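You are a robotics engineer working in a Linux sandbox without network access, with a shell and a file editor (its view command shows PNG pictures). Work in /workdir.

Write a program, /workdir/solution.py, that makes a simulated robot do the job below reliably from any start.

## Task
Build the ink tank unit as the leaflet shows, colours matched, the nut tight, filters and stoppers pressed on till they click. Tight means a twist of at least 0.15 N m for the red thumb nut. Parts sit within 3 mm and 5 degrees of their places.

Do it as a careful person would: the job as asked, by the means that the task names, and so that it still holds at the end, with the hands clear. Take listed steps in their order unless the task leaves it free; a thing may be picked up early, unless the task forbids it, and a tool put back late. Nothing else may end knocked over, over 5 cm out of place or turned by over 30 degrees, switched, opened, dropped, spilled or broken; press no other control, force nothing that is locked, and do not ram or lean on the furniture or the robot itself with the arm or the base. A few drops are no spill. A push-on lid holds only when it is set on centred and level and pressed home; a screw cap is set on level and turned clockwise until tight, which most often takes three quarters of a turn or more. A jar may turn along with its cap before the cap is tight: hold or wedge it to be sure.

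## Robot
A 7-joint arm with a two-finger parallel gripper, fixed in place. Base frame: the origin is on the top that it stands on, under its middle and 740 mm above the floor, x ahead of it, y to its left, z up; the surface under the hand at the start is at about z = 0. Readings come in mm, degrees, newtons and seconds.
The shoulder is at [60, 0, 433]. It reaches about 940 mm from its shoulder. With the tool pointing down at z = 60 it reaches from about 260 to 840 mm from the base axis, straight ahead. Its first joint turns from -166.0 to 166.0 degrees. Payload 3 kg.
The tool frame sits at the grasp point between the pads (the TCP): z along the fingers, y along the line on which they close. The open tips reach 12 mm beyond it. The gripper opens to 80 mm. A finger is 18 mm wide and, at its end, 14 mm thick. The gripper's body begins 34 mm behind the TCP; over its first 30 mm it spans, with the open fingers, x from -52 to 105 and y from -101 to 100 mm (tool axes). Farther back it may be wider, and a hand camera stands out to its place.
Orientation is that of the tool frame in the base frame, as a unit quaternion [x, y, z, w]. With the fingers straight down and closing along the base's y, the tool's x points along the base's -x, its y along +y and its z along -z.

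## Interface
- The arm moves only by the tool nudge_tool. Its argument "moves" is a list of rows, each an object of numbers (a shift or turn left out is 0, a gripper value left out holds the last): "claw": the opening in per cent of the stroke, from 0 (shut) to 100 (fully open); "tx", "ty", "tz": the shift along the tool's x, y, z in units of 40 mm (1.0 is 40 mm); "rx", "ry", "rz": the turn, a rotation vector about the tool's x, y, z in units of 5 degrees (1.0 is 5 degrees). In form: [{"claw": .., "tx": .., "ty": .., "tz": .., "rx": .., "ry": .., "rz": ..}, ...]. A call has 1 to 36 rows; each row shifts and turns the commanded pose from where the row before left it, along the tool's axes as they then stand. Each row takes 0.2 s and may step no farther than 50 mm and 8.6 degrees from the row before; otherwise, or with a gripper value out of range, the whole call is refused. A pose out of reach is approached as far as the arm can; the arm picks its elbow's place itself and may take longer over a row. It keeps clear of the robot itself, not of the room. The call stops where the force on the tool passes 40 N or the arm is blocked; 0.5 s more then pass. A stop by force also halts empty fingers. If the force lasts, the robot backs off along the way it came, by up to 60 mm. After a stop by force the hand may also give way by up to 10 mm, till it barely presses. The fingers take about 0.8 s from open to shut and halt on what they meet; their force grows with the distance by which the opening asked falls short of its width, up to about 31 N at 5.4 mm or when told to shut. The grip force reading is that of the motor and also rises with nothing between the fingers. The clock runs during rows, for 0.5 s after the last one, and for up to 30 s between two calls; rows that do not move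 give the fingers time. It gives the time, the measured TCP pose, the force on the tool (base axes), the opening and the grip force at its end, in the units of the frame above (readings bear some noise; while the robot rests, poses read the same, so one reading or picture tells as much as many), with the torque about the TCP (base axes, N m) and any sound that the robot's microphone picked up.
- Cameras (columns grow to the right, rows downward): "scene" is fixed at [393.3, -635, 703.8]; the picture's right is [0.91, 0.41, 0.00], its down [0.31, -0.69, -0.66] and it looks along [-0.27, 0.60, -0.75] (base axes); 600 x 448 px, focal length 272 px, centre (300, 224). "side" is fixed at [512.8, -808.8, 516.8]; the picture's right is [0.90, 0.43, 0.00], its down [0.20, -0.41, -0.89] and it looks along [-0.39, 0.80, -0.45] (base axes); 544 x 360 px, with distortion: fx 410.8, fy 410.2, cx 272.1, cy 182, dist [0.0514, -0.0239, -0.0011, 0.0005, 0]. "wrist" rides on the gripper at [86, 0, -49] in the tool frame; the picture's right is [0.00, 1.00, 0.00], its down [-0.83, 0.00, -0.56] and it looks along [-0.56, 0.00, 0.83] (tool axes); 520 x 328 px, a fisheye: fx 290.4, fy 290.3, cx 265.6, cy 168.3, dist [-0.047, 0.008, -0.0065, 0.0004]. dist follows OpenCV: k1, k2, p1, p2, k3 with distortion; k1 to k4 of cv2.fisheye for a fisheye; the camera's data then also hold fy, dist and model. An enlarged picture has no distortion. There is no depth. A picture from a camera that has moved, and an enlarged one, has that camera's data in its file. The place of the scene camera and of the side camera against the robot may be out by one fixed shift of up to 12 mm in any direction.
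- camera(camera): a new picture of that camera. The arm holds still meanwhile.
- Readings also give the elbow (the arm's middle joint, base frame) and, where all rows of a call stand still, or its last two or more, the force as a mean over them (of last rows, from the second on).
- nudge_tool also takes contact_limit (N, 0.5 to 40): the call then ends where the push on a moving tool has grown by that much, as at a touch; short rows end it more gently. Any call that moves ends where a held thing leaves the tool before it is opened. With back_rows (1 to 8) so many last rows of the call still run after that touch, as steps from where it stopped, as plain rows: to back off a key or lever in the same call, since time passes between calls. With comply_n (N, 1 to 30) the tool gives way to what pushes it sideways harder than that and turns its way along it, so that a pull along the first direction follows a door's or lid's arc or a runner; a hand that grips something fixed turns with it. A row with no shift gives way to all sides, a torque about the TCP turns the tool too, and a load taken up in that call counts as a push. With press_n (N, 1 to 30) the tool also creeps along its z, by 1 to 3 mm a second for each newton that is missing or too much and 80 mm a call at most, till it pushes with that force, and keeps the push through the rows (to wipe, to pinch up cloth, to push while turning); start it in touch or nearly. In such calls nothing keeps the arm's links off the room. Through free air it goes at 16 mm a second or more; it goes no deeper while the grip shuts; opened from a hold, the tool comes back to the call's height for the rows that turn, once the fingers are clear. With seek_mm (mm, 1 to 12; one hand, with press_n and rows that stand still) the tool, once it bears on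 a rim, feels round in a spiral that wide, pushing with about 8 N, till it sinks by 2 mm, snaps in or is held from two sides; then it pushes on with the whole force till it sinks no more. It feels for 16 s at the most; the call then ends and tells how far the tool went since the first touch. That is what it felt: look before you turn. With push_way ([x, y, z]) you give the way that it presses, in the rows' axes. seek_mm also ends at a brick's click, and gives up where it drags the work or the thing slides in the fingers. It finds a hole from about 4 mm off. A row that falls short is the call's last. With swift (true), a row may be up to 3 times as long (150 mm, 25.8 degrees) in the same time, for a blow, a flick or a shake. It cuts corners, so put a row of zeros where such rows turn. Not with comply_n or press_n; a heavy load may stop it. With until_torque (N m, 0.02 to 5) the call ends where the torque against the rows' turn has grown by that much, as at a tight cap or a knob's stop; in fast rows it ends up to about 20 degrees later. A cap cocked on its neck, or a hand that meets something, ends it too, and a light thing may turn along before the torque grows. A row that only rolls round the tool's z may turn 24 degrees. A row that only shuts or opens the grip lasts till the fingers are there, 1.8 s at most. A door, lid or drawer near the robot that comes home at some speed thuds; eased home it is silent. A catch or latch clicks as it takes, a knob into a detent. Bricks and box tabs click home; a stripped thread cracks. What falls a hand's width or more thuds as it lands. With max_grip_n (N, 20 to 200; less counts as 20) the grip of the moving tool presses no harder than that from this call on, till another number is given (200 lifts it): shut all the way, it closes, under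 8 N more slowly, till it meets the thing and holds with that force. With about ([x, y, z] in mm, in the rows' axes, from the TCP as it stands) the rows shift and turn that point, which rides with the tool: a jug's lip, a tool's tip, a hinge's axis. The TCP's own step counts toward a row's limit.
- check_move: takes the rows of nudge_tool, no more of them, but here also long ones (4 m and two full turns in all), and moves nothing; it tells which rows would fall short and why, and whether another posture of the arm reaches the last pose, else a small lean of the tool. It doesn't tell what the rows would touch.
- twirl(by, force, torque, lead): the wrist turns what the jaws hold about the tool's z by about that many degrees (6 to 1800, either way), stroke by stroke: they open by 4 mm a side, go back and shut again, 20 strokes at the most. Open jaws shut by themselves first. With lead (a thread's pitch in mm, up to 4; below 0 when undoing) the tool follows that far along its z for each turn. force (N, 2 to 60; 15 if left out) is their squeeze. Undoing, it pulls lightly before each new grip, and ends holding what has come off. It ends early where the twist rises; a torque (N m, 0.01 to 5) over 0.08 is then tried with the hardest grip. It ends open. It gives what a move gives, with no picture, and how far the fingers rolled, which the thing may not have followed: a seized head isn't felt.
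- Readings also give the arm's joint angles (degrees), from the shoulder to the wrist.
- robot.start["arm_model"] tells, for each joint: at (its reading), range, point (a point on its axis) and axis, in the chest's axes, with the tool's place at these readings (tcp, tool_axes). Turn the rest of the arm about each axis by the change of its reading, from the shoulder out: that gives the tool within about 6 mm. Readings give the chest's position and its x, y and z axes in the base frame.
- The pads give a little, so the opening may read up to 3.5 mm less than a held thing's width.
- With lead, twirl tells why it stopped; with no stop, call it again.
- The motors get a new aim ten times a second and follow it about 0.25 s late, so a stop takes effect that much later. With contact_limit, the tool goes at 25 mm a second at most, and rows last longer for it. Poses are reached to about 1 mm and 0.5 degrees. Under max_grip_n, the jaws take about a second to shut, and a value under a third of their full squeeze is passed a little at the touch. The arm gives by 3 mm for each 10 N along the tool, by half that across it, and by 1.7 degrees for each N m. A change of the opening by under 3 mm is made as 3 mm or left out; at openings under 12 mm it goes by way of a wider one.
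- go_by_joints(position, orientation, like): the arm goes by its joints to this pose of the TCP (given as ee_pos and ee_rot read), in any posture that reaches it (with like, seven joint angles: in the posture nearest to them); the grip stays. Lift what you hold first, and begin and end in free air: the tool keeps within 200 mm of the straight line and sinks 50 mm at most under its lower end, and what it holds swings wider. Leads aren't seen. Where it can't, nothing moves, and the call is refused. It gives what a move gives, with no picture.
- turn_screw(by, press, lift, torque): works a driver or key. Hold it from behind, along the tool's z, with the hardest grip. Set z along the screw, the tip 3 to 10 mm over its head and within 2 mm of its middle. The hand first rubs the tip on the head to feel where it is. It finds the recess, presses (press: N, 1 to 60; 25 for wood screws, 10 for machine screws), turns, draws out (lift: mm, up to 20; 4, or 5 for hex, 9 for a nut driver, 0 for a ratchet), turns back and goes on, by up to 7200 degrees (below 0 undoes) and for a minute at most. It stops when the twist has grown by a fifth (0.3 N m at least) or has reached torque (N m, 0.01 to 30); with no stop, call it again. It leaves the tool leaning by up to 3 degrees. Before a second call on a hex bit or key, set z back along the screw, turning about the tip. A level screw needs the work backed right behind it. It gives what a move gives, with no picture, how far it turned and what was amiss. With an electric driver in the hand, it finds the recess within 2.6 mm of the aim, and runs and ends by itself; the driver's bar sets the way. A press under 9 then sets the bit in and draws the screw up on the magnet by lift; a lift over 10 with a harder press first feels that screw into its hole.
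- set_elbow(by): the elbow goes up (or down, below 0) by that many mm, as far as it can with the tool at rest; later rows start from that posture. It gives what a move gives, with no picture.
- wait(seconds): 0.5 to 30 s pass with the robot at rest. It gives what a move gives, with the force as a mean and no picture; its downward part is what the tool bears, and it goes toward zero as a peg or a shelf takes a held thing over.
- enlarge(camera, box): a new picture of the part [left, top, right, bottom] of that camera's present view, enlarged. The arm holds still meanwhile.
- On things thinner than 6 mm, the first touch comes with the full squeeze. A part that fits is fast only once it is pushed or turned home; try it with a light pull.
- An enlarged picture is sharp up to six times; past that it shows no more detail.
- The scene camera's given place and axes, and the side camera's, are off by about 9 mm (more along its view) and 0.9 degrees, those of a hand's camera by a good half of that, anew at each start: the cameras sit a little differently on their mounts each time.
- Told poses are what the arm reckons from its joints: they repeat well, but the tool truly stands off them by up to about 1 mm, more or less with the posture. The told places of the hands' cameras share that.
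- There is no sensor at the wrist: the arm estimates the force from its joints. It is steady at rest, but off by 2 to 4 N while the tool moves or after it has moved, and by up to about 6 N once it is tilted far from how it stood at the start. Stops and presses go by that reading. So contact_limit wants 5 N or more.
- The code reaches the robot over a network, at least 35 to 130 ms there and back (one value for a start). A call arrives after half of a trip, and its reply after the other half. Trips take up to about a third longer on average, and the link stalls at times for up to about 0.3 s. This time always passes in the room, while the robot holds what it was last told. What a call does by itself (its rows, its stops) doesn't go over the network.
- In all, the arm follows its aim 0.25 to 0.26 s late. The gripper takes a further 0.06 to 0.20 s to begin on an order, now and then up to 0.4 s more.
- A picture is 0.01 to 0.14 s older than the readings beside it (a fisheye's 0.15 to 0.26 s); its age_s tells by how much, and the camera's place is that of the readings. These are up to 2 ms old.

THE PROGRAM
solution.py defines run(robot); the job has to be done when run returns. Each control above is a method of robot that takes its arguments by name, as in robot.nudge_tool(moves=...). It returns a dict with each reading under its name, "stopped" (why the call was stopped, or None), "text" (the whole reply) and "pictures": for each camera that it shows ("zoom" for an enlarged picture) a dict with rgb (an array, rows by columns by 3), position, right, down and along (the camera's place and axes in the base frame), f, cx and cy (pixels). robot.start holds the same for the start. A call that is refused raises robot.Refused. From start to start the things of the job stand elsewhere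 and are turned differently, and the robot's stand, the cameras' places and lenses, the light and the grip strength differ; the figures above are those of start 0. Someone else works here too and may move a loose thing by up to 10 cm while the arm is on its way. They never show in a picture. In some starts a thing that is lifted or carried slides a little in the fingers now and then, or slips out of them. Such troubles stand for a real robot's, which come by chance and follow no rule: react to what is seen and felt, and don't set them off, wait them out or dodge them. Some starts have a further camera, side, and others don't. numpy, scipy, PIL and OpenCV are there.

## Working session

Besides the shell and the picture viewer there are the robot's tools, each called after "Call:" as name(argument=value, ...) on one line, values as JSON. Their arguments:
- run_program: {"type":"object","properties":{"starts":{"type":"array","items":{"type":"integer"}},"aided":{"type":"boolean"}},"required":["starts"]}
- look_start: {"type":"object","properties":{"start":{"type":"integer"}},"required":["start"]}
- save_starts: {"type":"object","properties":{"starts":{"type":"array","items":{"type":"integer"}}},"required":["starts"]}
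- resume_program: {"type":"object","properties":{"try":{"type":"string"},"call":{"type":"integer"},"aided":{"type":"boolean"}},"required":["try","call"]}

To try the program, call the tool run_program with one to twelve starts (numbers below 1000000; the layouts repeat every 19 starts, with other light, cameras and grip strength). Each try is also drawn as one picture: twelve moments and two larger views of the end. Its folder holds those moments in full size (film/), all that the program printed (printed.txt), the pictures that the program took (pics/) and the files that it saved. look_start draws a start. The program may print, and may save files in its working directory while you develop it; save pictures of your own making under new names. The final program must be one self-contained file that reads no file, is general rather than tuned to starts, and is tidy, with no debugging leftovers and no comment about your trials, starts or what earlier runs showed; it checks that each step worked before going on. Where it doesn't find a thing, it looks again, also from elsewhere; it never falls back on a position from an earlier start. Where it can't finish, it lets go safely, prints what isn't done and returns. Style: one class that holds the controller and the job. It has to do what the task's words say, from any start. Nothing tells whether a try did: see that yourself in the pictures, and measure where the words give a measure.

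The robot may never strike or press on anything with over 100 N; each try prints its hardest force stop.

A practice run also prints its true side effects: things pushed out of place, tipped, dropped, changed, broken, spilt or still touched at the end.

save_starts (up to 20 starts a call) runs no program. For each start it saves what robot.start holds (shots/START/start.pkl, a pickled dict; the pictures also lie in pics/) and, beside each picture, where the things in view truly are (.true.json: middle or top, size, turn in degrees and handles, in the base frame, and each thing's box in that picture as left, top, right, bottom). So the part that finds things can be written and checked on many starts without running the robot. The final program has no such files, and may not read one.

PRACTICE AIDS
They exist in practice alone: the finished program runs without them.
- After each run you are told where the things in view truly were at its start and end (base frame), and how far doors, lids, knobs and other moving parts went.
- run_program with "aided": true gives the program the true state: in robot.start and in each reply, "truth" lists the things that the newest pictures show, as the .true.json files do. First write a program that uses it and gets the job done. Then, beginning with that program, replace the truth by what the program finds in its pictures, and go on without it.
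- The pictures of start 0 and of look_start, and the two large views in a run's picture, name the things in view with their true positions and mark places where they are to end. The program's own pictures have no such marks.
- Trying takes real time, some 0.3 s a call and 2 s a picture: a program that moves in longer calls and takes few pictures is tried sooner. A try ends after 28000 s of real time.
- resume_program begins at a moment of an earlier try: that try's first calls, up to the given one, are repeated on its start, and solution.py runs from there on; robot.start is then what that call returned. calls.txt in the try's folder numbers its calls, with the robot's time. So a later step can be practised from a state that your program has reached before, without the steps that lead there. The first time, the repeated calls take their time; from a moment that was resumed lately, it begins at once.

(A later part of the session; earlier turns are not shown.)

```bash
cd /workdir && cat src/e_sight.py src/f_find.py
```

```text
    # ------------------------------------------------------------------ sight

    def settle_eye(self, view):
        """Places a view's camera by what is known of its mount."""
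        origin = view.tool @ pose(self.camera[:3, 3])
        view.eye = origin @ pose(self.mount[:3], self.mount[3:]) @ np.linalg.inv(origin) @ view.told
        return view

    @staticmethod
    def middle(thing, frame=None):
        return carry(thing.pose if frame is None else frame, (0, 0, MIDDLE[thing.kind]))

    def riders(self, thing):
        """The parts that move with a thing: for the holder, all that sit in the unit."""
        return [part for part in self.things.values() if part.seated and thing is self.holder]

    def place(self, thing, frame, doubt=None):
        """Notes where a thing is, and how far out that may be."""
        for part in self.riders(thing):
            part.pose = frame @ np.linalg.inv(thing.pose) @ part.pose
        thing.pose, thing.doubt = frame, thing.doubt if doubt is None else doubt

    @staticmethod
    def seen_outline(view, members, frame, spacing, shift=(0, 0)):
        """The part of some joined things' outline that lies in the picture and behind nothing."""
        found = []
        for thing, offset, screens in members:
            contour = outline(view, thing, frame @ offset, spacing)
            contour.pixels = contour.pixels + shift
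            seen = in_picture(view, contour.pixels)
            seen[seen] = ~hidden(view.eye[:3, 3], contour.places[seen], screens + view.hand)
            found.append({key: value[seen] for key, value in vars(contour).items()})
        return SimpleNamespace(**{key: np.concatenate([part[key] for part in found]) for key in found[0]})

    def fit(self, thing, guess, views, search, spread=None, axes=None, slop=0.5, mount=None):
        """Fits a thing's outline to the edges in the views, starting up to `search` off.

        `spread` tells how far it may shift and turn from the guess along `axes`, and `slop` how far each picture
        may be off. With `mount`, a mean and an information matrix, the camera's mount is fitted as well.
        Gives the pose, the share of the outline that was found, the evidence for it and the new `mount`.
        """
        middle, grain = self.middle(thing, guess), GRAIN[thing.kind]
        members = [(thing, np.eye(4), self.screens(thing))]
        members += [(part, np.linalg.inv(thing.pose) @ part.pose, self.screens(part)) for part in self.riders(thing)]
        axes = pose(middle) if axes is None else axes
        tilt = 20 if thing.kind in TURNED else 0.1 if thing.kind in ("holder", "leaflet") else 1
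        spread = (20, 20, 0.5 if thing is self.holder else 4, tilt, tilt, 20) if spread is None else spread
        shown, scales, shifts = [], [], []
        for view in views:
            scale = view.f / np.linalg.norm(middle - view.eye[:3, 3])
            contour = self.seen_outline(view, members, guess, min(8 / scale, 1.2 * grain))
            if len(contour.tones) >= 12:
                steps = np.arange(-(2 * search // grain), 2 * search // grain + 1) * grain / 2
                grid = np.array(list(product(steps, steps)))
                agreement = contrasts(view, contour, grid * scale, max(1.2, grain / 2 * scale))
                shown.append(view)
                scales.append(scale)
                shifts.append(grid[np.argmax(agreement - 0.03 * np.linalg.norm(grid, axis=1) / max(search, 1))])
        state = np.concatenate([np.zeros(6), self.mount, np.ravel(shifts)])
        mean, prior = np.zeros(len(state)), np.diag(np.concatenate([spread, np.ones(6), np.full(2 * len(shown), slop)]) ** -2.0)
        mean[6:12], prior[6:12, 6:12] = (self.mount, 1e12 * np.eye(6)) if mount is None else mount
        frame = guess
        for reach in grain * np.array((1.2, 1.0, 0.8, 0.6, 0.45, 0.3, 0.2, 0.2)):
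            normal, pull, hits = prior.copy(), prior @ (mean - state), np.zeros(0)
            for index, (view, scale) in enumerate(zip(shown, scales)):
                own = slice(12 + 2 * index, 14 + 2 * index)
                contour = self.seen_outline(view, members, frame, min(6 / scale, 1.2 * grain), state[own] * scale)
                if not len(contour.tones):
                    continue
                misses, strengths = edges(view, contour, max(2.0, reach * scale))
                rays = contour.places - view.eye[:3, 3]
                depths = (rays @ view.eye[:3, 2])[:, None]
                sideways = contour.normals @ view.eye[:3, :2].T
                slopes = view.f / depths * (sideways - np.sum(sideways * rays, 1, keepdims=True) / depths * view.eye[:3, 2])
                rows = np.zeros((len(rays), len(state)))
                rows[:, 0:3] = slopes @ axes[:3, :3]
                rows[:, 3:6] = np.radians(np.cross(contour.places - carry(axes, state[:3]), slopes) @ axes[:3, :3])
                rows[:, 6:9] = -slopes @ view.tool[:3, :3]
                rows[:, 9:12] = -np.radians(np.cross(rays, slopes) @ view.tool[:3, :3])
                rows[:, own] = contour.normals * scale
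                weights = strengths / (1 + (misses / max(0.6, reach * scale / 3)) ** 2) / (1 + (0.3 * scale) ** 2)
                normal += rows.T @ (rows * weights[:, None])
                pull += rows.T @ (misses * weights)
                hits = np.append(hits, strengths * np.exp(-0.5 * (misses / max(0.8, 0.12 * grain * scale)) ** 2))
            state += np.linalg.solve(normal, pull)
            frame = axes @ pose(state[:3], state[3:6]) @ np.linalg.inv(axes) @ guess
            if mount is not None:
                self.mount = state[6:12].copy()
                shown = [self.settle_eye(view) for view in shown]
        if thing.kind in TURNED:
            frame = pose(self.middle(thing, frame) - middle) @ swung(guess, guess[:3, 2], frame[:3, 2], middle)
        share = hits.sum() / (len(hits) + 4) - 0.02 * np.sum((state[12:] / slop) ** 2) / max(2 * len(shown), 1)
        return SimpleNamespace(pose=frame, share=share, evidence=(share - 0.4) * np.sqrt(len(hits)), views=len(shown),
                               mount=(state[6:12], np.linalg.inv(np.linalg.inv(normal)[6:12, 6:12])))

    @staticmethod
    def attitudes(kind, fallen, floor):
        """The poses in which a thing may rest on a floor, with its middle over the origin."""
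        lying, step = (0, 90, 0), {"bar": 3, "leaflet": 3, "holder": 4, "tank": 15}.get(kind, 20)
        if kind == "nut":
            rests = [((0, 0, 0), 7.5, 1)] + [(lying, 12, 180)] * fallen
        elif kind in TURNED:
            rests = [(lying, 8, 360), ((0, 0, 0), MIDDLE[kind], 1), ((0, 180, 0), TURNED[kind][-1][2] - MIDDLE[kind], 1)]
        elif kind == "tank":
            sides = [((0, way, 0), TANK_HALF[0], 360) for way in (90, -90)] + [((way, 0, 0), TANK_HALF[1], 360) for way in (90, -90)]
            rests = [((0, 0, 0), MIDDLE[kind], 360)] + sides * fallen
        elif kind == "bar":
            rests = [((0, 0, 0), WOOD_TOP - 1, 180)] + [((0, 0, 0), BAR_HALF[2], 180)] * fallen
        else:
            rests = [((0, 0, 0), MIDDLE[kind] - floor, 360)]
        return [pose((0, 0, height + floor), (0, 0, yaw)) @ pose(turn=turn) @ pose((0, 0, -MIDDLE[kind]))
                for turn, height, span in rests for yaw in range(0, span, step)]

    def guesses(self, thing, view, near, radius, fallen):
        """Poses on the floor within a radius of a place at which the thing's outline agrees with the view, each with how well."""
        grain, screens, found = GRAIN[thing.kind], self.screens(thing) + view.hand, []
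        eye, size = view.eye[:3, 3], np.array(view.logs.shape[1::-1])
        attitudes = self.attitudes(thing.kind, fallen, max(near[2], TRAY_FLOOR / 2))
        anchor = np.array(ANCHOR.get(thing.kind, (0, 0, MIDDLE[thing.kind])), float)
        height = carry(attitudes[0], anchor)[2]
        scale = view.f / np.linalg.norm(on_plane(view, view.centre, height) - eye)
        pixels = np.array(list(product(*(np.arange(2, end - 2, max(1.5, grain * scale)) for end in size))))
        logs = view.logs[pixels[:, 1].astype(int), pixels[:, 0].astype(int)]
        likely = toned(logs, thing.colour) > 0.15 if thing.colour in HUES else np.abs(chroma(logs)) < 0.3
        if thing.kind == "tank" and radius < 50:
            likely[:] = True
        if thing.colour not in HUES and thing.kind != "leaflet" and radius >= 50:
            span, sift, least = {"tank": (50, cv2.MORPH_GRADIENT, 0.3),
                                 "bar": (24, cv2.MORPH_TOPHAT, 0.2)}.get(thing.kind, (30, cv2.MORPH_BLACKHAT, 0.1))
            relief = cv2.morphologyEx(toned(view.logs, "white"), sift, np.ones((int(scale * span) | 1,) * 2, np.uint8))
            likely &= relief[pixels[:, 1].astype(int), pixels[:, 0].astype(int)] > least
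        spots = on_plane(view, pixels, height)
        likely &= np.linalg.norm(spots[:, :2] - near[:2], axis=1) < radius
        likely[likely] = ~hidden(eye, spots[likely], screens)
        pixels, spots = pixels[likely], spots[likely]
        cells = np.round((spots[:, :2] - near[:2]) / (60 * grain ** 0.3)) @ (1, 1000)
        for cell in set(cells):
            some, best = cells == cell, []
            for attitude in attitudes:
                placed = carry(attitude, anchor)
                frame = pose(on_plane(view, pixels[some].mean(axis=0), placed[2]) - placed) @ attitude
                contour = outline(view, thing, frame, 2 * grain)
                agreement = contrasts(view, contour, pixels[some] - pixels[some].mean(axis=0), max(1.2, 0.8 * grain * scale))
                top = np.argmax(agreement)
                best.append((agreement[top], pose(on_plane(view, pixels[some][top], placed[2]) - placed) @ attitude))
            found += sorted(best, key=lambda guess: -guess[0])[:12]
        return found

    def possible(self, thing, frames):
        """Which poses of a thing keep out of the stand and of the things whose places are sure."""
        if thing.kind in ("holder", "leaflet"):
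            return np.ones(len(frames), bool)
        unsure = [other for other in self.things.values() if other.doubt > (1 if other.colour == "black" else 4)]
        middle, half = self.solids(thing.kind, np.eye(4))[-1 if thing.kind == "stopper" else 0]
        return box_gaps(np.reshape(frames, (-1, 1, 4, 4)) @ middle, half[None], self.screens(thing, *unsure), 1.0) > -8

    def sightings(self, thing, views, near, radius, fallen=False, tries=9, slop=1.0):
        """Fits of a thing that is sought in the views within a radius of a place on a floor, the best first."""
        guesses = [guess for view in views for guess in self.guesses(thing, view, near, radius, fallen)]
        guesses = [frame for _, frame in sorted(guesses, key=lambda guess: -guess[0])]
        tried, size = [], 8 * GRAIN[thing.kind]
        for guess in compress(guesses, self.possible(thing, guesses)):
            beside = [other for other in tried if np.linalg.norm(self.middle(thing, guess) - self.middle(thing, other)) < size]
            alike = [np.linalg.norm(turn_of(np.linalg.inv(guess) @ other)) < 35 for other in beside]
            if len(tried) < tries and not any(alike) and (len(beside) < 3 or radius < 50):
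                tried.append(guess)
        fits = [self.fit(thing, guess, views, 5 + 2 * slop, slop=slop) for guess in tried]
        if fits and thing.kind == "tank":
            for step in (90, 180):
                best = max(fits, key=lambda fit: fit.evidence).pose
                fits += [self.fit(thing, frame, views, 5, slop=slop) for frame in spun(best, step)]
        fits = compress(fits, self.possible(thing, [fit.pose for fit in fits]))
        return sorted((fit for fit in fits if fit.views), key=lambda fit: -fit.evidence)

    def chart_wood(self, views):
        """Enters the rims, rings and pegs of the trays, as the views show them, among the obstacles."""
        origin = self.pivots[0, :2] + (CHART / 2 - CHART, -CHART)
        wood, clear = np.zeros((2, *self.wood.shape), bool)
        for view in views:
            scale = view.f / np.linalg.norm(on_plane(view, view.centre, 0) - view.eye[:3, 3])
            colour = chroma(cv2.GaussianBlur(view.logs, (0, 0), 0.6 + 0.15 * scale)) * np.exp(-1j * np.radians(HUES["wood"]))
            mask = ((colour.real > 0.2) & (colour.real < 0.8) & (np.abs(colour.imag) < 0.3 * colour.real)).astype(np.uint8)
            brownish = np.float32((colour.real > 0.16) & (np.abs(colour.imag) < 0.45 * colour.real))
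            window = (int(45 * scale) | 1,) * 2
            marks = 2 * mask
            marks[cv2.dilate(np.uint8(cv2.blur(brownish, window) > 0.7), np.ones(window, np.uint8)) > 0] = 1
            covers = [self.solids(thing.kind, thing.pose, thing.doubt + 0.5) for thing in self.things.values()
                      if thing.pose is not None and thing is not self.leaflet]
            for cover in view.hand + sum(covers, []):
                pixels, depths = project(view, corners([cover]))
                if depths.min() > 5:
                    cv2.fillConvexPoly(marks, cv2.convexHull(pixels.round().astype(np.int32)), 1)
            to_plane = (view.eye[:3, :3].T @ np.column_stack([np.eye(3, 2), (*origin, WOOD_TOP - 1) - view.eye[:3, 3]]))
            to_pixels = np.array([(view.f, 0, view.centre[0]), (0, view.f, view.centre[1]), (0, 0, 1)]) @ to_plane
            marks = cv2.warpPerspective(marks, to_pixels, self.wood.shape, flags=cv2.INTER_NEAREST | cv2.WARP_INVERSE_MAP,
                                        borderValue=1)
            wood |= marks == 2
            clear |= cv2.erode(np.uint8(marks == 0), np.ones((3, 3), np.uint8), iterations=2 * int(scale < 2)) > 0
        self.wood[wood], self.wood[clear] = 1, 0
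        self.woodwork = []
        solid_wood = cv2.morphologyEx(self.wood, cv2.MORPH_OPEN, np.ones((3, 3), np.uint8))
        for contour in cv2.findContours(solid_wood, cv2.RETR_LIST, cv2.CHAIN_APPROX_NONE)[0]:
            loop = cv2.approxPolyDP(contour, 1.2, True)[:, 0] + origin
            for start, end in zip(loop, np.roll(loop, 1, axis=0)):
                self.woodwork.append(box((0, -0.5, 0), (np.linalg.norm(end - start), 0.5, WOOD_TOP),
                                         pose((*start, 0), (0, 0, heading(end - start)))))

    # ------------------------------------------------------------------ finding things

    def go_high(self, azimuth):
        """Takes the hand high over the table, close to the robot. Tells whether it got there."""
        joints, costs = self.postures((pose(turn=(0, 0, azimuth)) @ hand_pose((380, 0, 390), 0, 14))[None], self.obstacles())
        return costs[0] < np.inf and self.travel(joints[0])

    def mount_by_fingers(self):
        """What a picture of the fingers tells of the camera's mount."""
        self.set_opening(SIGHT_GAP)
        view = self.look(carry(self.tool, (0, 0, PAD_Z)), 100)
        self.set_opening(80)
        view.hand, fits = [], []
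        unknown = np.zeros(6), np.diag(np.repeat((6, 0.6), 3) ** -2.0)
        for depth in range(-16, 17, 4):
            self.mount = np.append(depth * unit(self.camera[:3, 3]), np.zeros(3))
            fits.append(self.fit(SimpleNamespace(kind="fingers", colour=None), view.tool, [self.settle_eye(view)], 14,
                                 spread=(0.2, 0.1, 0.3, 0.1, 0.1, 0.1), axes=view.tool, slop=0.1, mount=unknown))
        best = max(fits, key=lambda fit: fit.share)
        mount = best.mount if best.share > SEEN else unknown
        self.mount = mount[0]
        return mount

    def get_bearings(self):
        """Finds the holder and the leaflet, and learns from close looks at the holder how the camera is mounted."""
        holder, first, views, mount = self.holder, heading(self.tool[:3, 3]), [], None
        for azimuth in [first] + sorted(range(-140, 141, 35), key=lambda angle: abs(angle) + 0.5 * abs(angle - first)):
            if not self.go_high(azimuth):
                continue
            mount = mount or self.mount_by_fingers()
            views.append(self.look(carry(self.tool @ self.camera, (0, 0, 500)), 2000))
            if holder.pose is None:
                self.take_best(holder, self.sightings(holder, views[-1:], np.zeros(3), 1000, tries=3))
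            if holder.pose is not None and len(views) > 2:
                self.take_best(self.leaflet, self.sightings(self.leaflet, views, holder.pose[:3, 3], 350, tries=4))
            if self.leaflet.pose is not None:
                break
        else:
            raise RuntimeError("I don't find the holder and the leaflet")
        views = []
        for distance, slant in ((330, 20), (300, 34), (300, 34), (260, 44), (240, 24)):
            if self.face(self.middle(holder), distance, [(slant, 0)], views, [holder], holder.pose[:3, 1]):
                views.append(self.look(self.middle(holder), 270))
                level = raised(holder.pose, TABLE - holder.pose[2, 3])
                fit = self.fit(holder, level, views, 8, slop=0.5, mount=mount)
                if fit.share > SEEN:
                    self.place(holder, fit.pose, 0.5)
                else:
                    self.mount = mount[0]
                    views = [self.settle_eye(view) for view in views[:-1]]

    def take_best(self, thing, fits):
        """Notes the best of the fits as the thing's rough place, if it is good enough."""
        if fits and fits[0].share > SEEN:
            self.place(thing, fits[0].pose, 4.0)

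    def sweep(self, spots, towards=None):
        """Pictures from above of wide patches of the table."""
        return [self.look(spot, 430) for spot in spots if self.face(spot, 430, [(20, 0), (5, 0)], towards=towards)]

    def sweep_table(self, towards=None):
        patches = ((-400, -170), (-400, 90), (-130, 130), (-130, -170), (130, -170), (130, 130), (400, 90), (400, -170))
        return self.sweep(carry(self.holder.pose, [(x, y, 10) for x, y in patches]), towards)

    def survey(self):
        """Finds roughly where all the parts lie, and what ground they lie on."""
        views, doubtful = self.sweep_table(), []
        for thing in self.things.values():
            if thing.pose is None:
                fits = self.sightings(thing, views, self.holder.pose[:3, 3], 750, tries=15 if thing.colour == "black" else 9)
                self.take_best(thing, fits)
                if not fits or fits[0].share < SEEN + 0.12:
                    doubtful.append((thing, fits))
        self.chart_wood(views)
        for thing, fits in doubtful:
            if not self.follow_up(thing, fits, []):
                self.search(thing, self.holder.pose[:3, 3])
        places = [self.middle(thing) for thing in self.things.values()]
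        places += list(carry(self.leaflet.pose, [(side * LEAFLET_WIDTH / 2, 0, 0) for side in (-1, 1)]))
        self.known_ground = cv2.convexHull(np.array(places, np.float32)[:, :2].copy())

    def rested(self, thing, frame):
        """A fitted pose, set down on the floor that it nearly touches; a turned part's y axis is made level."""
        middle, least = self.middle(thing, frame), {"bar": 0.025, "tank": 0.05}.get(thing.kind, 0.1)
        if thing.kind in TURNED and abs(frame[2, 2]) < 0.98:
            slope = np.degrees(np.arccos(np.clip(frame[2, 2], -1, 1)))
            frame = pose(middle, (0, 0, heading(frame[:3, 2]))) @ pose(turn=(0, slope, 0)) @ pose((0, 0, -MIDDLE[thing.kind]))
        frame = swung(frame, frame[:3, :3] @ np.where(np.abs(frame[2, :3]) > least, frame[2, :3], 0), (0, 0, 1), middle)
        lowest = corners(self.solids(thing.kind, frame))[:, 2].min()
        floor = TABLE if lowest < 2.8 else TRAY_FLOOR
        return raised(frame, floor - lowest) if lowest < TRAY_FLOOR + 2.5 else frame

    def settled(self, thing, frame, views, search=3):
        """Fits a thing anew as it rests, free only to shift and turn on the floor."""
        return self.fit(thing, self.rested(thing, frame), views, search, spread=(5, 5, 0.02, 0.02, 0.02, 10))

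    def examine(self, thing):
        """Looks closely, from two sides, for a thing where it is thought to be. Tells whether it is there."""
        (distance, span), near, views = CLOSE_UP[thing.kind], self.middle(thing), []
        lowest = corners(self.solids(thing.kind, thing.pose))[:, 2].min()
        ground = np.append(near[:2], lowest if lowest > WOOD_TOP + 5 else 0)
        for _ in range(3):
            if not self.face(near, distance, [(34, 0), (14, 20), (20, 0)], views, [thing, *self.riders(thing)]):
                break
            views.append(self.look(near, span))
            if len(views) > 1:
                fits = self.sightings(thing, views, ground, 60 if thing is self.holder else 25, fallen=True, slop=0.6)
                if fits and fits[0].share > SEEN and fits[0].views > 1:
                    self.place(thing, self.settled(thing, fits[0].pose, views).pose, 0.5)
                    self.chart_wood(views)
                    return True
                if not fits or fits[0].share < SEEN - 0.15:
                    break
        thing.doubt = 5.0
        return False

    def follow_up(self, thing, fits, empty):
        """Examines the best of the fits, but for the places that proved empty. Tells whether it found the thing."""
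        count = len(empty)
        for fit in fits:
            spot = self.middle(thing, fit.pose)
            if fit.share > SEEN - 0.12 and len(empty) < count + 3 and all(np.linalg.norm(spot - other) > 20 for other in empty):
                self.place(thing, fit.pose, 5.0)
                if self.examine(thing):
                    return True
                empty.append(spot)
        return False

    def search(self, thing, near):
        """Finds a thing round about a place, else anywhere on the table or on the unit."""
        ground = np.append(near[:2], 0)
        tops = [np.append(self.holder.pose[:2, 3], top) for top in (BAY_RIM, BAY_FLOOR + TANK_HEIGHT + 3) if thing is not self.holder]
        for rounds in (((False, 0), (False, 120), (True, 240)), ((True, 0), (True, 120))):
            empty = []
            for wide, towards in rounds:
                towards = pose(turn=(0, 0, towards))[:3, 0]
                views = self.sweep_table(towards) if wide else self.sweep([ground], towards)
                fits = self.sightings(thing, views, ground, 1000, fallen=True, tries=15)
                fits += [fit for top in tops for fit in self.sightings(thing, views, top, 120, fallen=True, tries=4)]
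                if self.follow_up(thing, sorted(fits, key=lambda fit: -fit.evidence), empty):
                    return
        raise RuntimeError(f"I don't find the {thing.name}")

    def locate(self, thing):
        """Finds a thing exactly: where it was last seen, or else wherever it has got to."""
        if not self.examine(thing):
            self.search(thing, self.middle(thing))

    def watch_tanks(self, near):
        """Follows up any loose tank near a place that no longer stands where it stood."""
        loose = [thing for thing in self.things.values() if thing.kind == "tank" and not thing.seated
                 and thing.pose is not None and 1 < np.linalg.norm(self.middle(thing) - near) < 280]
        view = self.look(near, 2000) if loose else None
        for thing in loose:
            fit = self.fit(thing, thing.pose, [view], 5, slop=1.0)
            if fit.views and fit.evidence < -0.5:
                self.locate(thing)
```

```bash
cd /workdir && cat src/g_plan.py
```

```text
    # ------------------------------------------------------------------ planning

    def ways_down(self, tools, boxes, opening, rise, closed=None, load=()):
        """For tool poses that are come at from `rise` above: the joints up there, and a cost (inf: barred)."""
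        joints, costs = np.zeros((len(tools), 7)), np.full(len(tools), np.inf)
        gaps = np.where(self.clearance(tools, self.table, opening, closed, most=1.0) > 0, 8.0, 0.0)
        for lift in [height for height in (0, 4, 10, 20, 40, 70) if height < rise] + [rise]:
            free = gaps > 0
            gaps[free] = np.minimum(gaps[free], self.clearance(
                raised(tools[free], lift), boxes, opening, None if lift else closed, load, most=8.0))
        free = np.flatnonzero(gaps > 0)
        if len(free):
            joints[free], costs[free] = self.postures(tools[free], boxes, rise)
            costs[free] += 6 / (gaps[free] + 1)
        return joints, costs

    @staticmethod
    def holds(kind, frame):
        """How the pads may close on a part: the direction, its width that way, the places between them, a cost."""
        along = [(0, 0, height) for height in GRIP_AT[kind]]
        if kind == "tank":
            return [(frame[:3, 1], 2 * TANK_HALF[1], along, 0), (frame[:3, 0], 2 * TANK_HALF[0], along, 0)]
        if kind == "bar":
            return [(frame[:3, 1], 2 * BAR_HALF[1], along, 0), (frame[:3, 2], 2 * BAR_HALF[2], along, 0)]
        width, length = 2 * max(part[0] for part in TURNED[kind]), TURNED[kind][-1][2]
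        if abs(frame[2, 2]) > 0.8:
            return [(turn[:3, 1], width, along, 0) for turn in spun(frame, 15)[:12]]
        return [(frame[:3, 1], width, along, 0), (frame[:3, 2], length, [(0, y, length / 2) for y in (0, -4, 4)], 3)]

    def grasps(self, kind, frame):
        """Ways to take a part at a pose: the tool's pose, the part's pose in the shut hand, widths and a cost."""
        floor = np.clip(corners(self.solids(kind, frame))[:, 2].min(), TABLE, TRAY_FLOOR)
        skews = list(product((0, -18, 18), (0, -10, 10))) if kind in TURNED and abs(frame[2, 2]) <= 0.8 else [(0, 0)]
        skews += [(0, roll) for roll in (-20, -10, 10, 20) if kind == "bar"]
        found = []
        for normal, width, places, penalty in self.holds(kind, frame):
            if abs(normal[2]) > 0.4:
                continue
            for (rank, place), side, pitch, (skew, roll) in product(enumerate(places), (90, -90), PITCHES, skews):
                if skew and roll:
                    continue
                place = carry(frame, place)
                tool = hand_pose((0, 0, 0), heading(normal) + side + skew, pitch, roll)
                tool[:3, 3] = place - PAD_Z * tool[:3, 2]
                opening = width + SLACK + 0.2 * abs(skew)
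                lowest = carry(tool, corners(self.hand_boxes(opening)[-6:]))[:, 2].min()
                rise = max(0.0, floor + 1.0 - lowest)
                tool = raised(tool, rise)
                squared = swung(frame, normal, tool[:3, 1] * np.sign(tool[:3, 1] @ normal), place)
                cost = penalty + 0.3 * rank + abs(pitch) / 25 + abs(skew) / 5 + abs(roll) / 3 + rise / 4
                found.append(SimpleNamespace(tool=tool, grip=np.linalg.inv(tool) @ squared, width=width, opening=opening, cost=cost))
        return found

    def takes(self, thing, wanted=lambda grip: True):
        """The grasps that the arm can make, cheapest first; `wanted` picks among the part's poses in the hand."""
        grasps = [grasp for grasp in self.grasps(thing.kind, thing.pose) if wanted(grasp.grip)]
        boxes, own = self.obstacles(thing), self.solids(thing.kind, thing.pose)
        for opening, width in {(grasp.opening, grasp.width) for grasp in grasps}:
            alike = [grasp for grasp in grasps if (grasp.opening, grasp.width) == (opening, width)]
            tools = np.array([grasp.tool for grasp in alike])
            joints, costs = self.ways_down(tools, boxes, opening, APPROACH, closed=width)
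            costs[self.clearance(tools, own, opening, most=2.0) < 1] = np.inf
            for grasp, above, cost in zip(alike, joints, costs):
                grasp.joints, grasp.cost = above, grasp.cost + cost
        return sorted((grasp for grasp in grasps if grasp.cost < np.inf), key=lambda grasp: grasp.cost)

    def seat(self, thing):
        """The pose that a part has in the finished unit."""
        top = BAY_FLOOR + TANK_HEIGHT
        if thing.kind in PORT_Y:
            sunk = TANK_HEIGHT + PORT_HEIGHT - ENTRY[thing.kind]
            return self.things[f"{thing.colour} tank"].pose @ pose((0, PORT_Y[thing.kind], sunk))
        return self.holder.pose @ pose({"tank": (BAY_X.get(thing.colour, 0), 0, BAY_FLOOR),
                                        "bar": (0, 0, top + BAR_HALF[2]),
                                        "nut": (0, 0, top + 2 * BAR_HALF[2])}[thing.kind])

    @staticmethod
    def fit_grip(kind, grip):
        """Whether a part that lies so in the hand can be set into the unit."""
        lean = np.degrees(np.arccos(np.clip(-grip[2, 2], -1, 1)))
        if kind in ("tank", "bar"):
            return abs(grip[1, 1]) > 0.99 and lean < (48 if kind == "tank" else 25)
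        return abs(grip[1, 2]) < 0.1 and lean < (3 if kind == "nut" else 54)

    def twirl_costs(self, joints):
        """Costs of postures for turning the nut, which rolls the fifth and the last joint forward."""
        return np.abs(joints[:, 6] - self.limits[6].mean() + 70) / 20 + np.maximum(joints[:, 4] - 60, 0) / 5

    def setting(self, thing, grip, width):
        """The cheapest way to set a part, held so, into the unit.

        It gives the part's turn on its seat, how far short of the seat the hand has to stop, the joints above and a cost.
        """
        spins = spun(np.eye(4), {"tank": 360, "bar": 180, "nut": 20}.get(thing.kind, 10))
        tools, options = self.seat(thing) @ spins @ np.linalg.inv(grip), []
        for short in (0.0, 3.5) if thing.kind in PORT_Y else (0.0,):
            joints, costs = self.ways_down(raised(tools, short), self.obstacles(thing), width + RELEASE,
                                           HOVER[thing.kind] - short, closed=width - 2)
            if thing.kind == "nut":
                costs += self.twirl_costs(joints)
            best = np.argmin(costs)
            options.append(SimpleNamespace(spin=spins[best], short=short, joints=joints[best], cost=costs[best] + 2 * short))
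            if options[0].cost < 12:
                break
        return min(options, key=lambda option: option.cost)

    def direct_take(self, thing):
        """The best grasp with which the part can go straight into the unit, or None."""
        best, least, floor = None, np.inf, np.inf
        for take in self.takes(thing, lambda grip: self.fit_grip(thing.kind, grip))[:30]:
            if take.cost + min(floor, 8) - 2 < least:
                cost = self.setting(thing, take.grip, take.width).cost
                floor = min(floor, cost)
                if take.cost + cost < least:
                    best, least = take, take.cost + cost
        return best

    def free_spots(self, thing):
        """Clear places on the table or in a tray, between the things that were found there."""
        radius = {"bar": 105, "tank": 50}.get(thing.kind, 32)
        spots = np.array([spot for spot in carry(self.holder.pose, list(product(range(-520, 521, 40), range(-280, 281, 40), [0])))
                          if cv2.pointPolygonTest(self.known_ground, (spot[0], spot[1]), True) > 25])
        frames = np.array([[pose(spot + (0, 0, 61))] for spot in spots])
        gaps = box_gaps(frames, np.array([(radius, radius, 60.0)]), self.obstacles(thing), most=50.0)
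        chosen = []
        for index in np.argsort(np.linalg.norm(spots - self.middle(thing), axis=1) / 20 - gaps):
            if gaps[index] > -70 * (thing.kind == "bar") and all(np.linalg.norm(spots[index] - spot) > 70 for spot in chosen):
                chosen.append(spots[index])
        return chosen[:12]

    def resting_poses(self, thing, attitude):
        """Poses on clear places for a part, with costs: low where it could be taken straight into the unit.

        They show it as it is best taken, or else at the attitude in which it lay before.
        """
        def spread(frame):
            frame = pose(-self.middle(thing, frame)) @ frame
            frame = raised(frame, TABLE - corners(self.solids(thing.kind, frame))[:, 2].min())
            return np.array([turn @ frame for spot in spots for turn in spun(pose((*spot[:2], 0)), 30)]).reshape(-1, 4, 4)

        spots = self.free_spots(thing)
        goals, spare = spread(pose(turn=(0, 90 * (thing.kind in PORT_Y), 0))), spread(attitude)
        costs = np.full(len(goals), 30.0)
        grasps = [grasp for goal in goals[:1] for grasp in self.grasps(thing.kind, goal) if self.fit_grip(thing.kind, grasp.grip)]
        for grasp in sorted(grasps, key=lambda grasp: grasp.cost):
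            if self.setting(thing, grasp.grip, grasp.width).cost < np.inf:
                tools = goals @ np.linalg.inv(goals[0]) @ grasp.tool
                costs = np.minimum(costs, self.ways_down(tools, self.obstacles(thing), grasp.opening, APPROACH)[1])
                break
        goals, costs = np.concatenate([goals, spare]), np.concatenate([costs, np.full(len(spare), 40.0)])
        return goals, costs + np.linalg.norm(goals[:, :2, 3] - self.middle(thing)[:2], axis=1) / 150

    def laying(self, thing, grip, width, rests):
        """The cheapest way to lay a part, held so, at one of the resting poses: its pose, the joints above, a cost."""
        options, load = [], self.solids(thing.kind, grip, 3.0)
        for limit, tilt in product((25, 50), (0, 16, -16)):
            goals, costs = (column[rests[1] < limit] for column in rests)
            tools = goals @ np.linalg.inv(grip) @ pose(turn=(0, tilt, 0))
            upright = tools[:, 2, 2] < -0.6
            tools, costs = tools[upright], costs[upright] + abs(tilt) / 4
            tools[:, 2, 3] = TABLE + 0.5 - (tools[:, 2, :3] @ corners(self.solids(thing.kind, grip)).T).min(axis=1)
            joints, extra = self.ways_down(tools, self.obstacles(thing), width + SLACK, APPROACH, load=load)
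            options += [SimpleNamespace(goal=tool @ grip, joints=above, cost=cost)
                        for tool, above, cost in zip(tools, joints, costs + extra) if cost < np.inf]
            if options:
                return min(options, key=lambda option: option.cost)
        return None

    def roundabout_take(self, thing):
        """A grasp with which the part can be laid down again where it is better to take."""
        rests, best, least = self.resting_poses(thing, thing.pose), None, np.inf
        for take in self.takes(thing)[:60]:
            laying = self.laying(thing, take.grip, take.width, rests)
            if laying and take.cost + laying.cost < least:
                best, least = take, take.cost + laying.cost
                if laying.cost < 25:
                    break
        if best is None:
            raise RuntimeError(f"I find no way to take the {thing.name}")
        return best

    def way_up(self):
        """Shifts that take the held part up from where it lay, round anything that overhangs it."""
        boxes, load = self.screens(self.held), self.load()
        least = min(self.clearance(self.tool, boxes, self.gap, load=load)[0] - 0.5, 2.0)
        for far, angle in [(0, 0)] + list(product((25, 50, 75, 110), range(0, 360, 30))):
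            aside = pose(turn=(0, 0, angle))[:3, 0] * far + (0, 0, 16)
            shifts = np.vstack([np.linspace((0, 0, 16), aside, 8), np.linspace(aside, aside + (0, 0, 110), 12)])
            tools = np.array([pose(shift) for shift in shifts]) @ self.tool
            if self.clearance(tools, boxes, self.gap, load=load).min() > least and self.follow(tools[[7, 10]], self.joints)[1].all():
                return [(0, 0, 16), aside, aside + (0, 0, APPROACH - 16)] if far else [(0, 0, APPROACH)]
        return [(0, 0, 16)]
```

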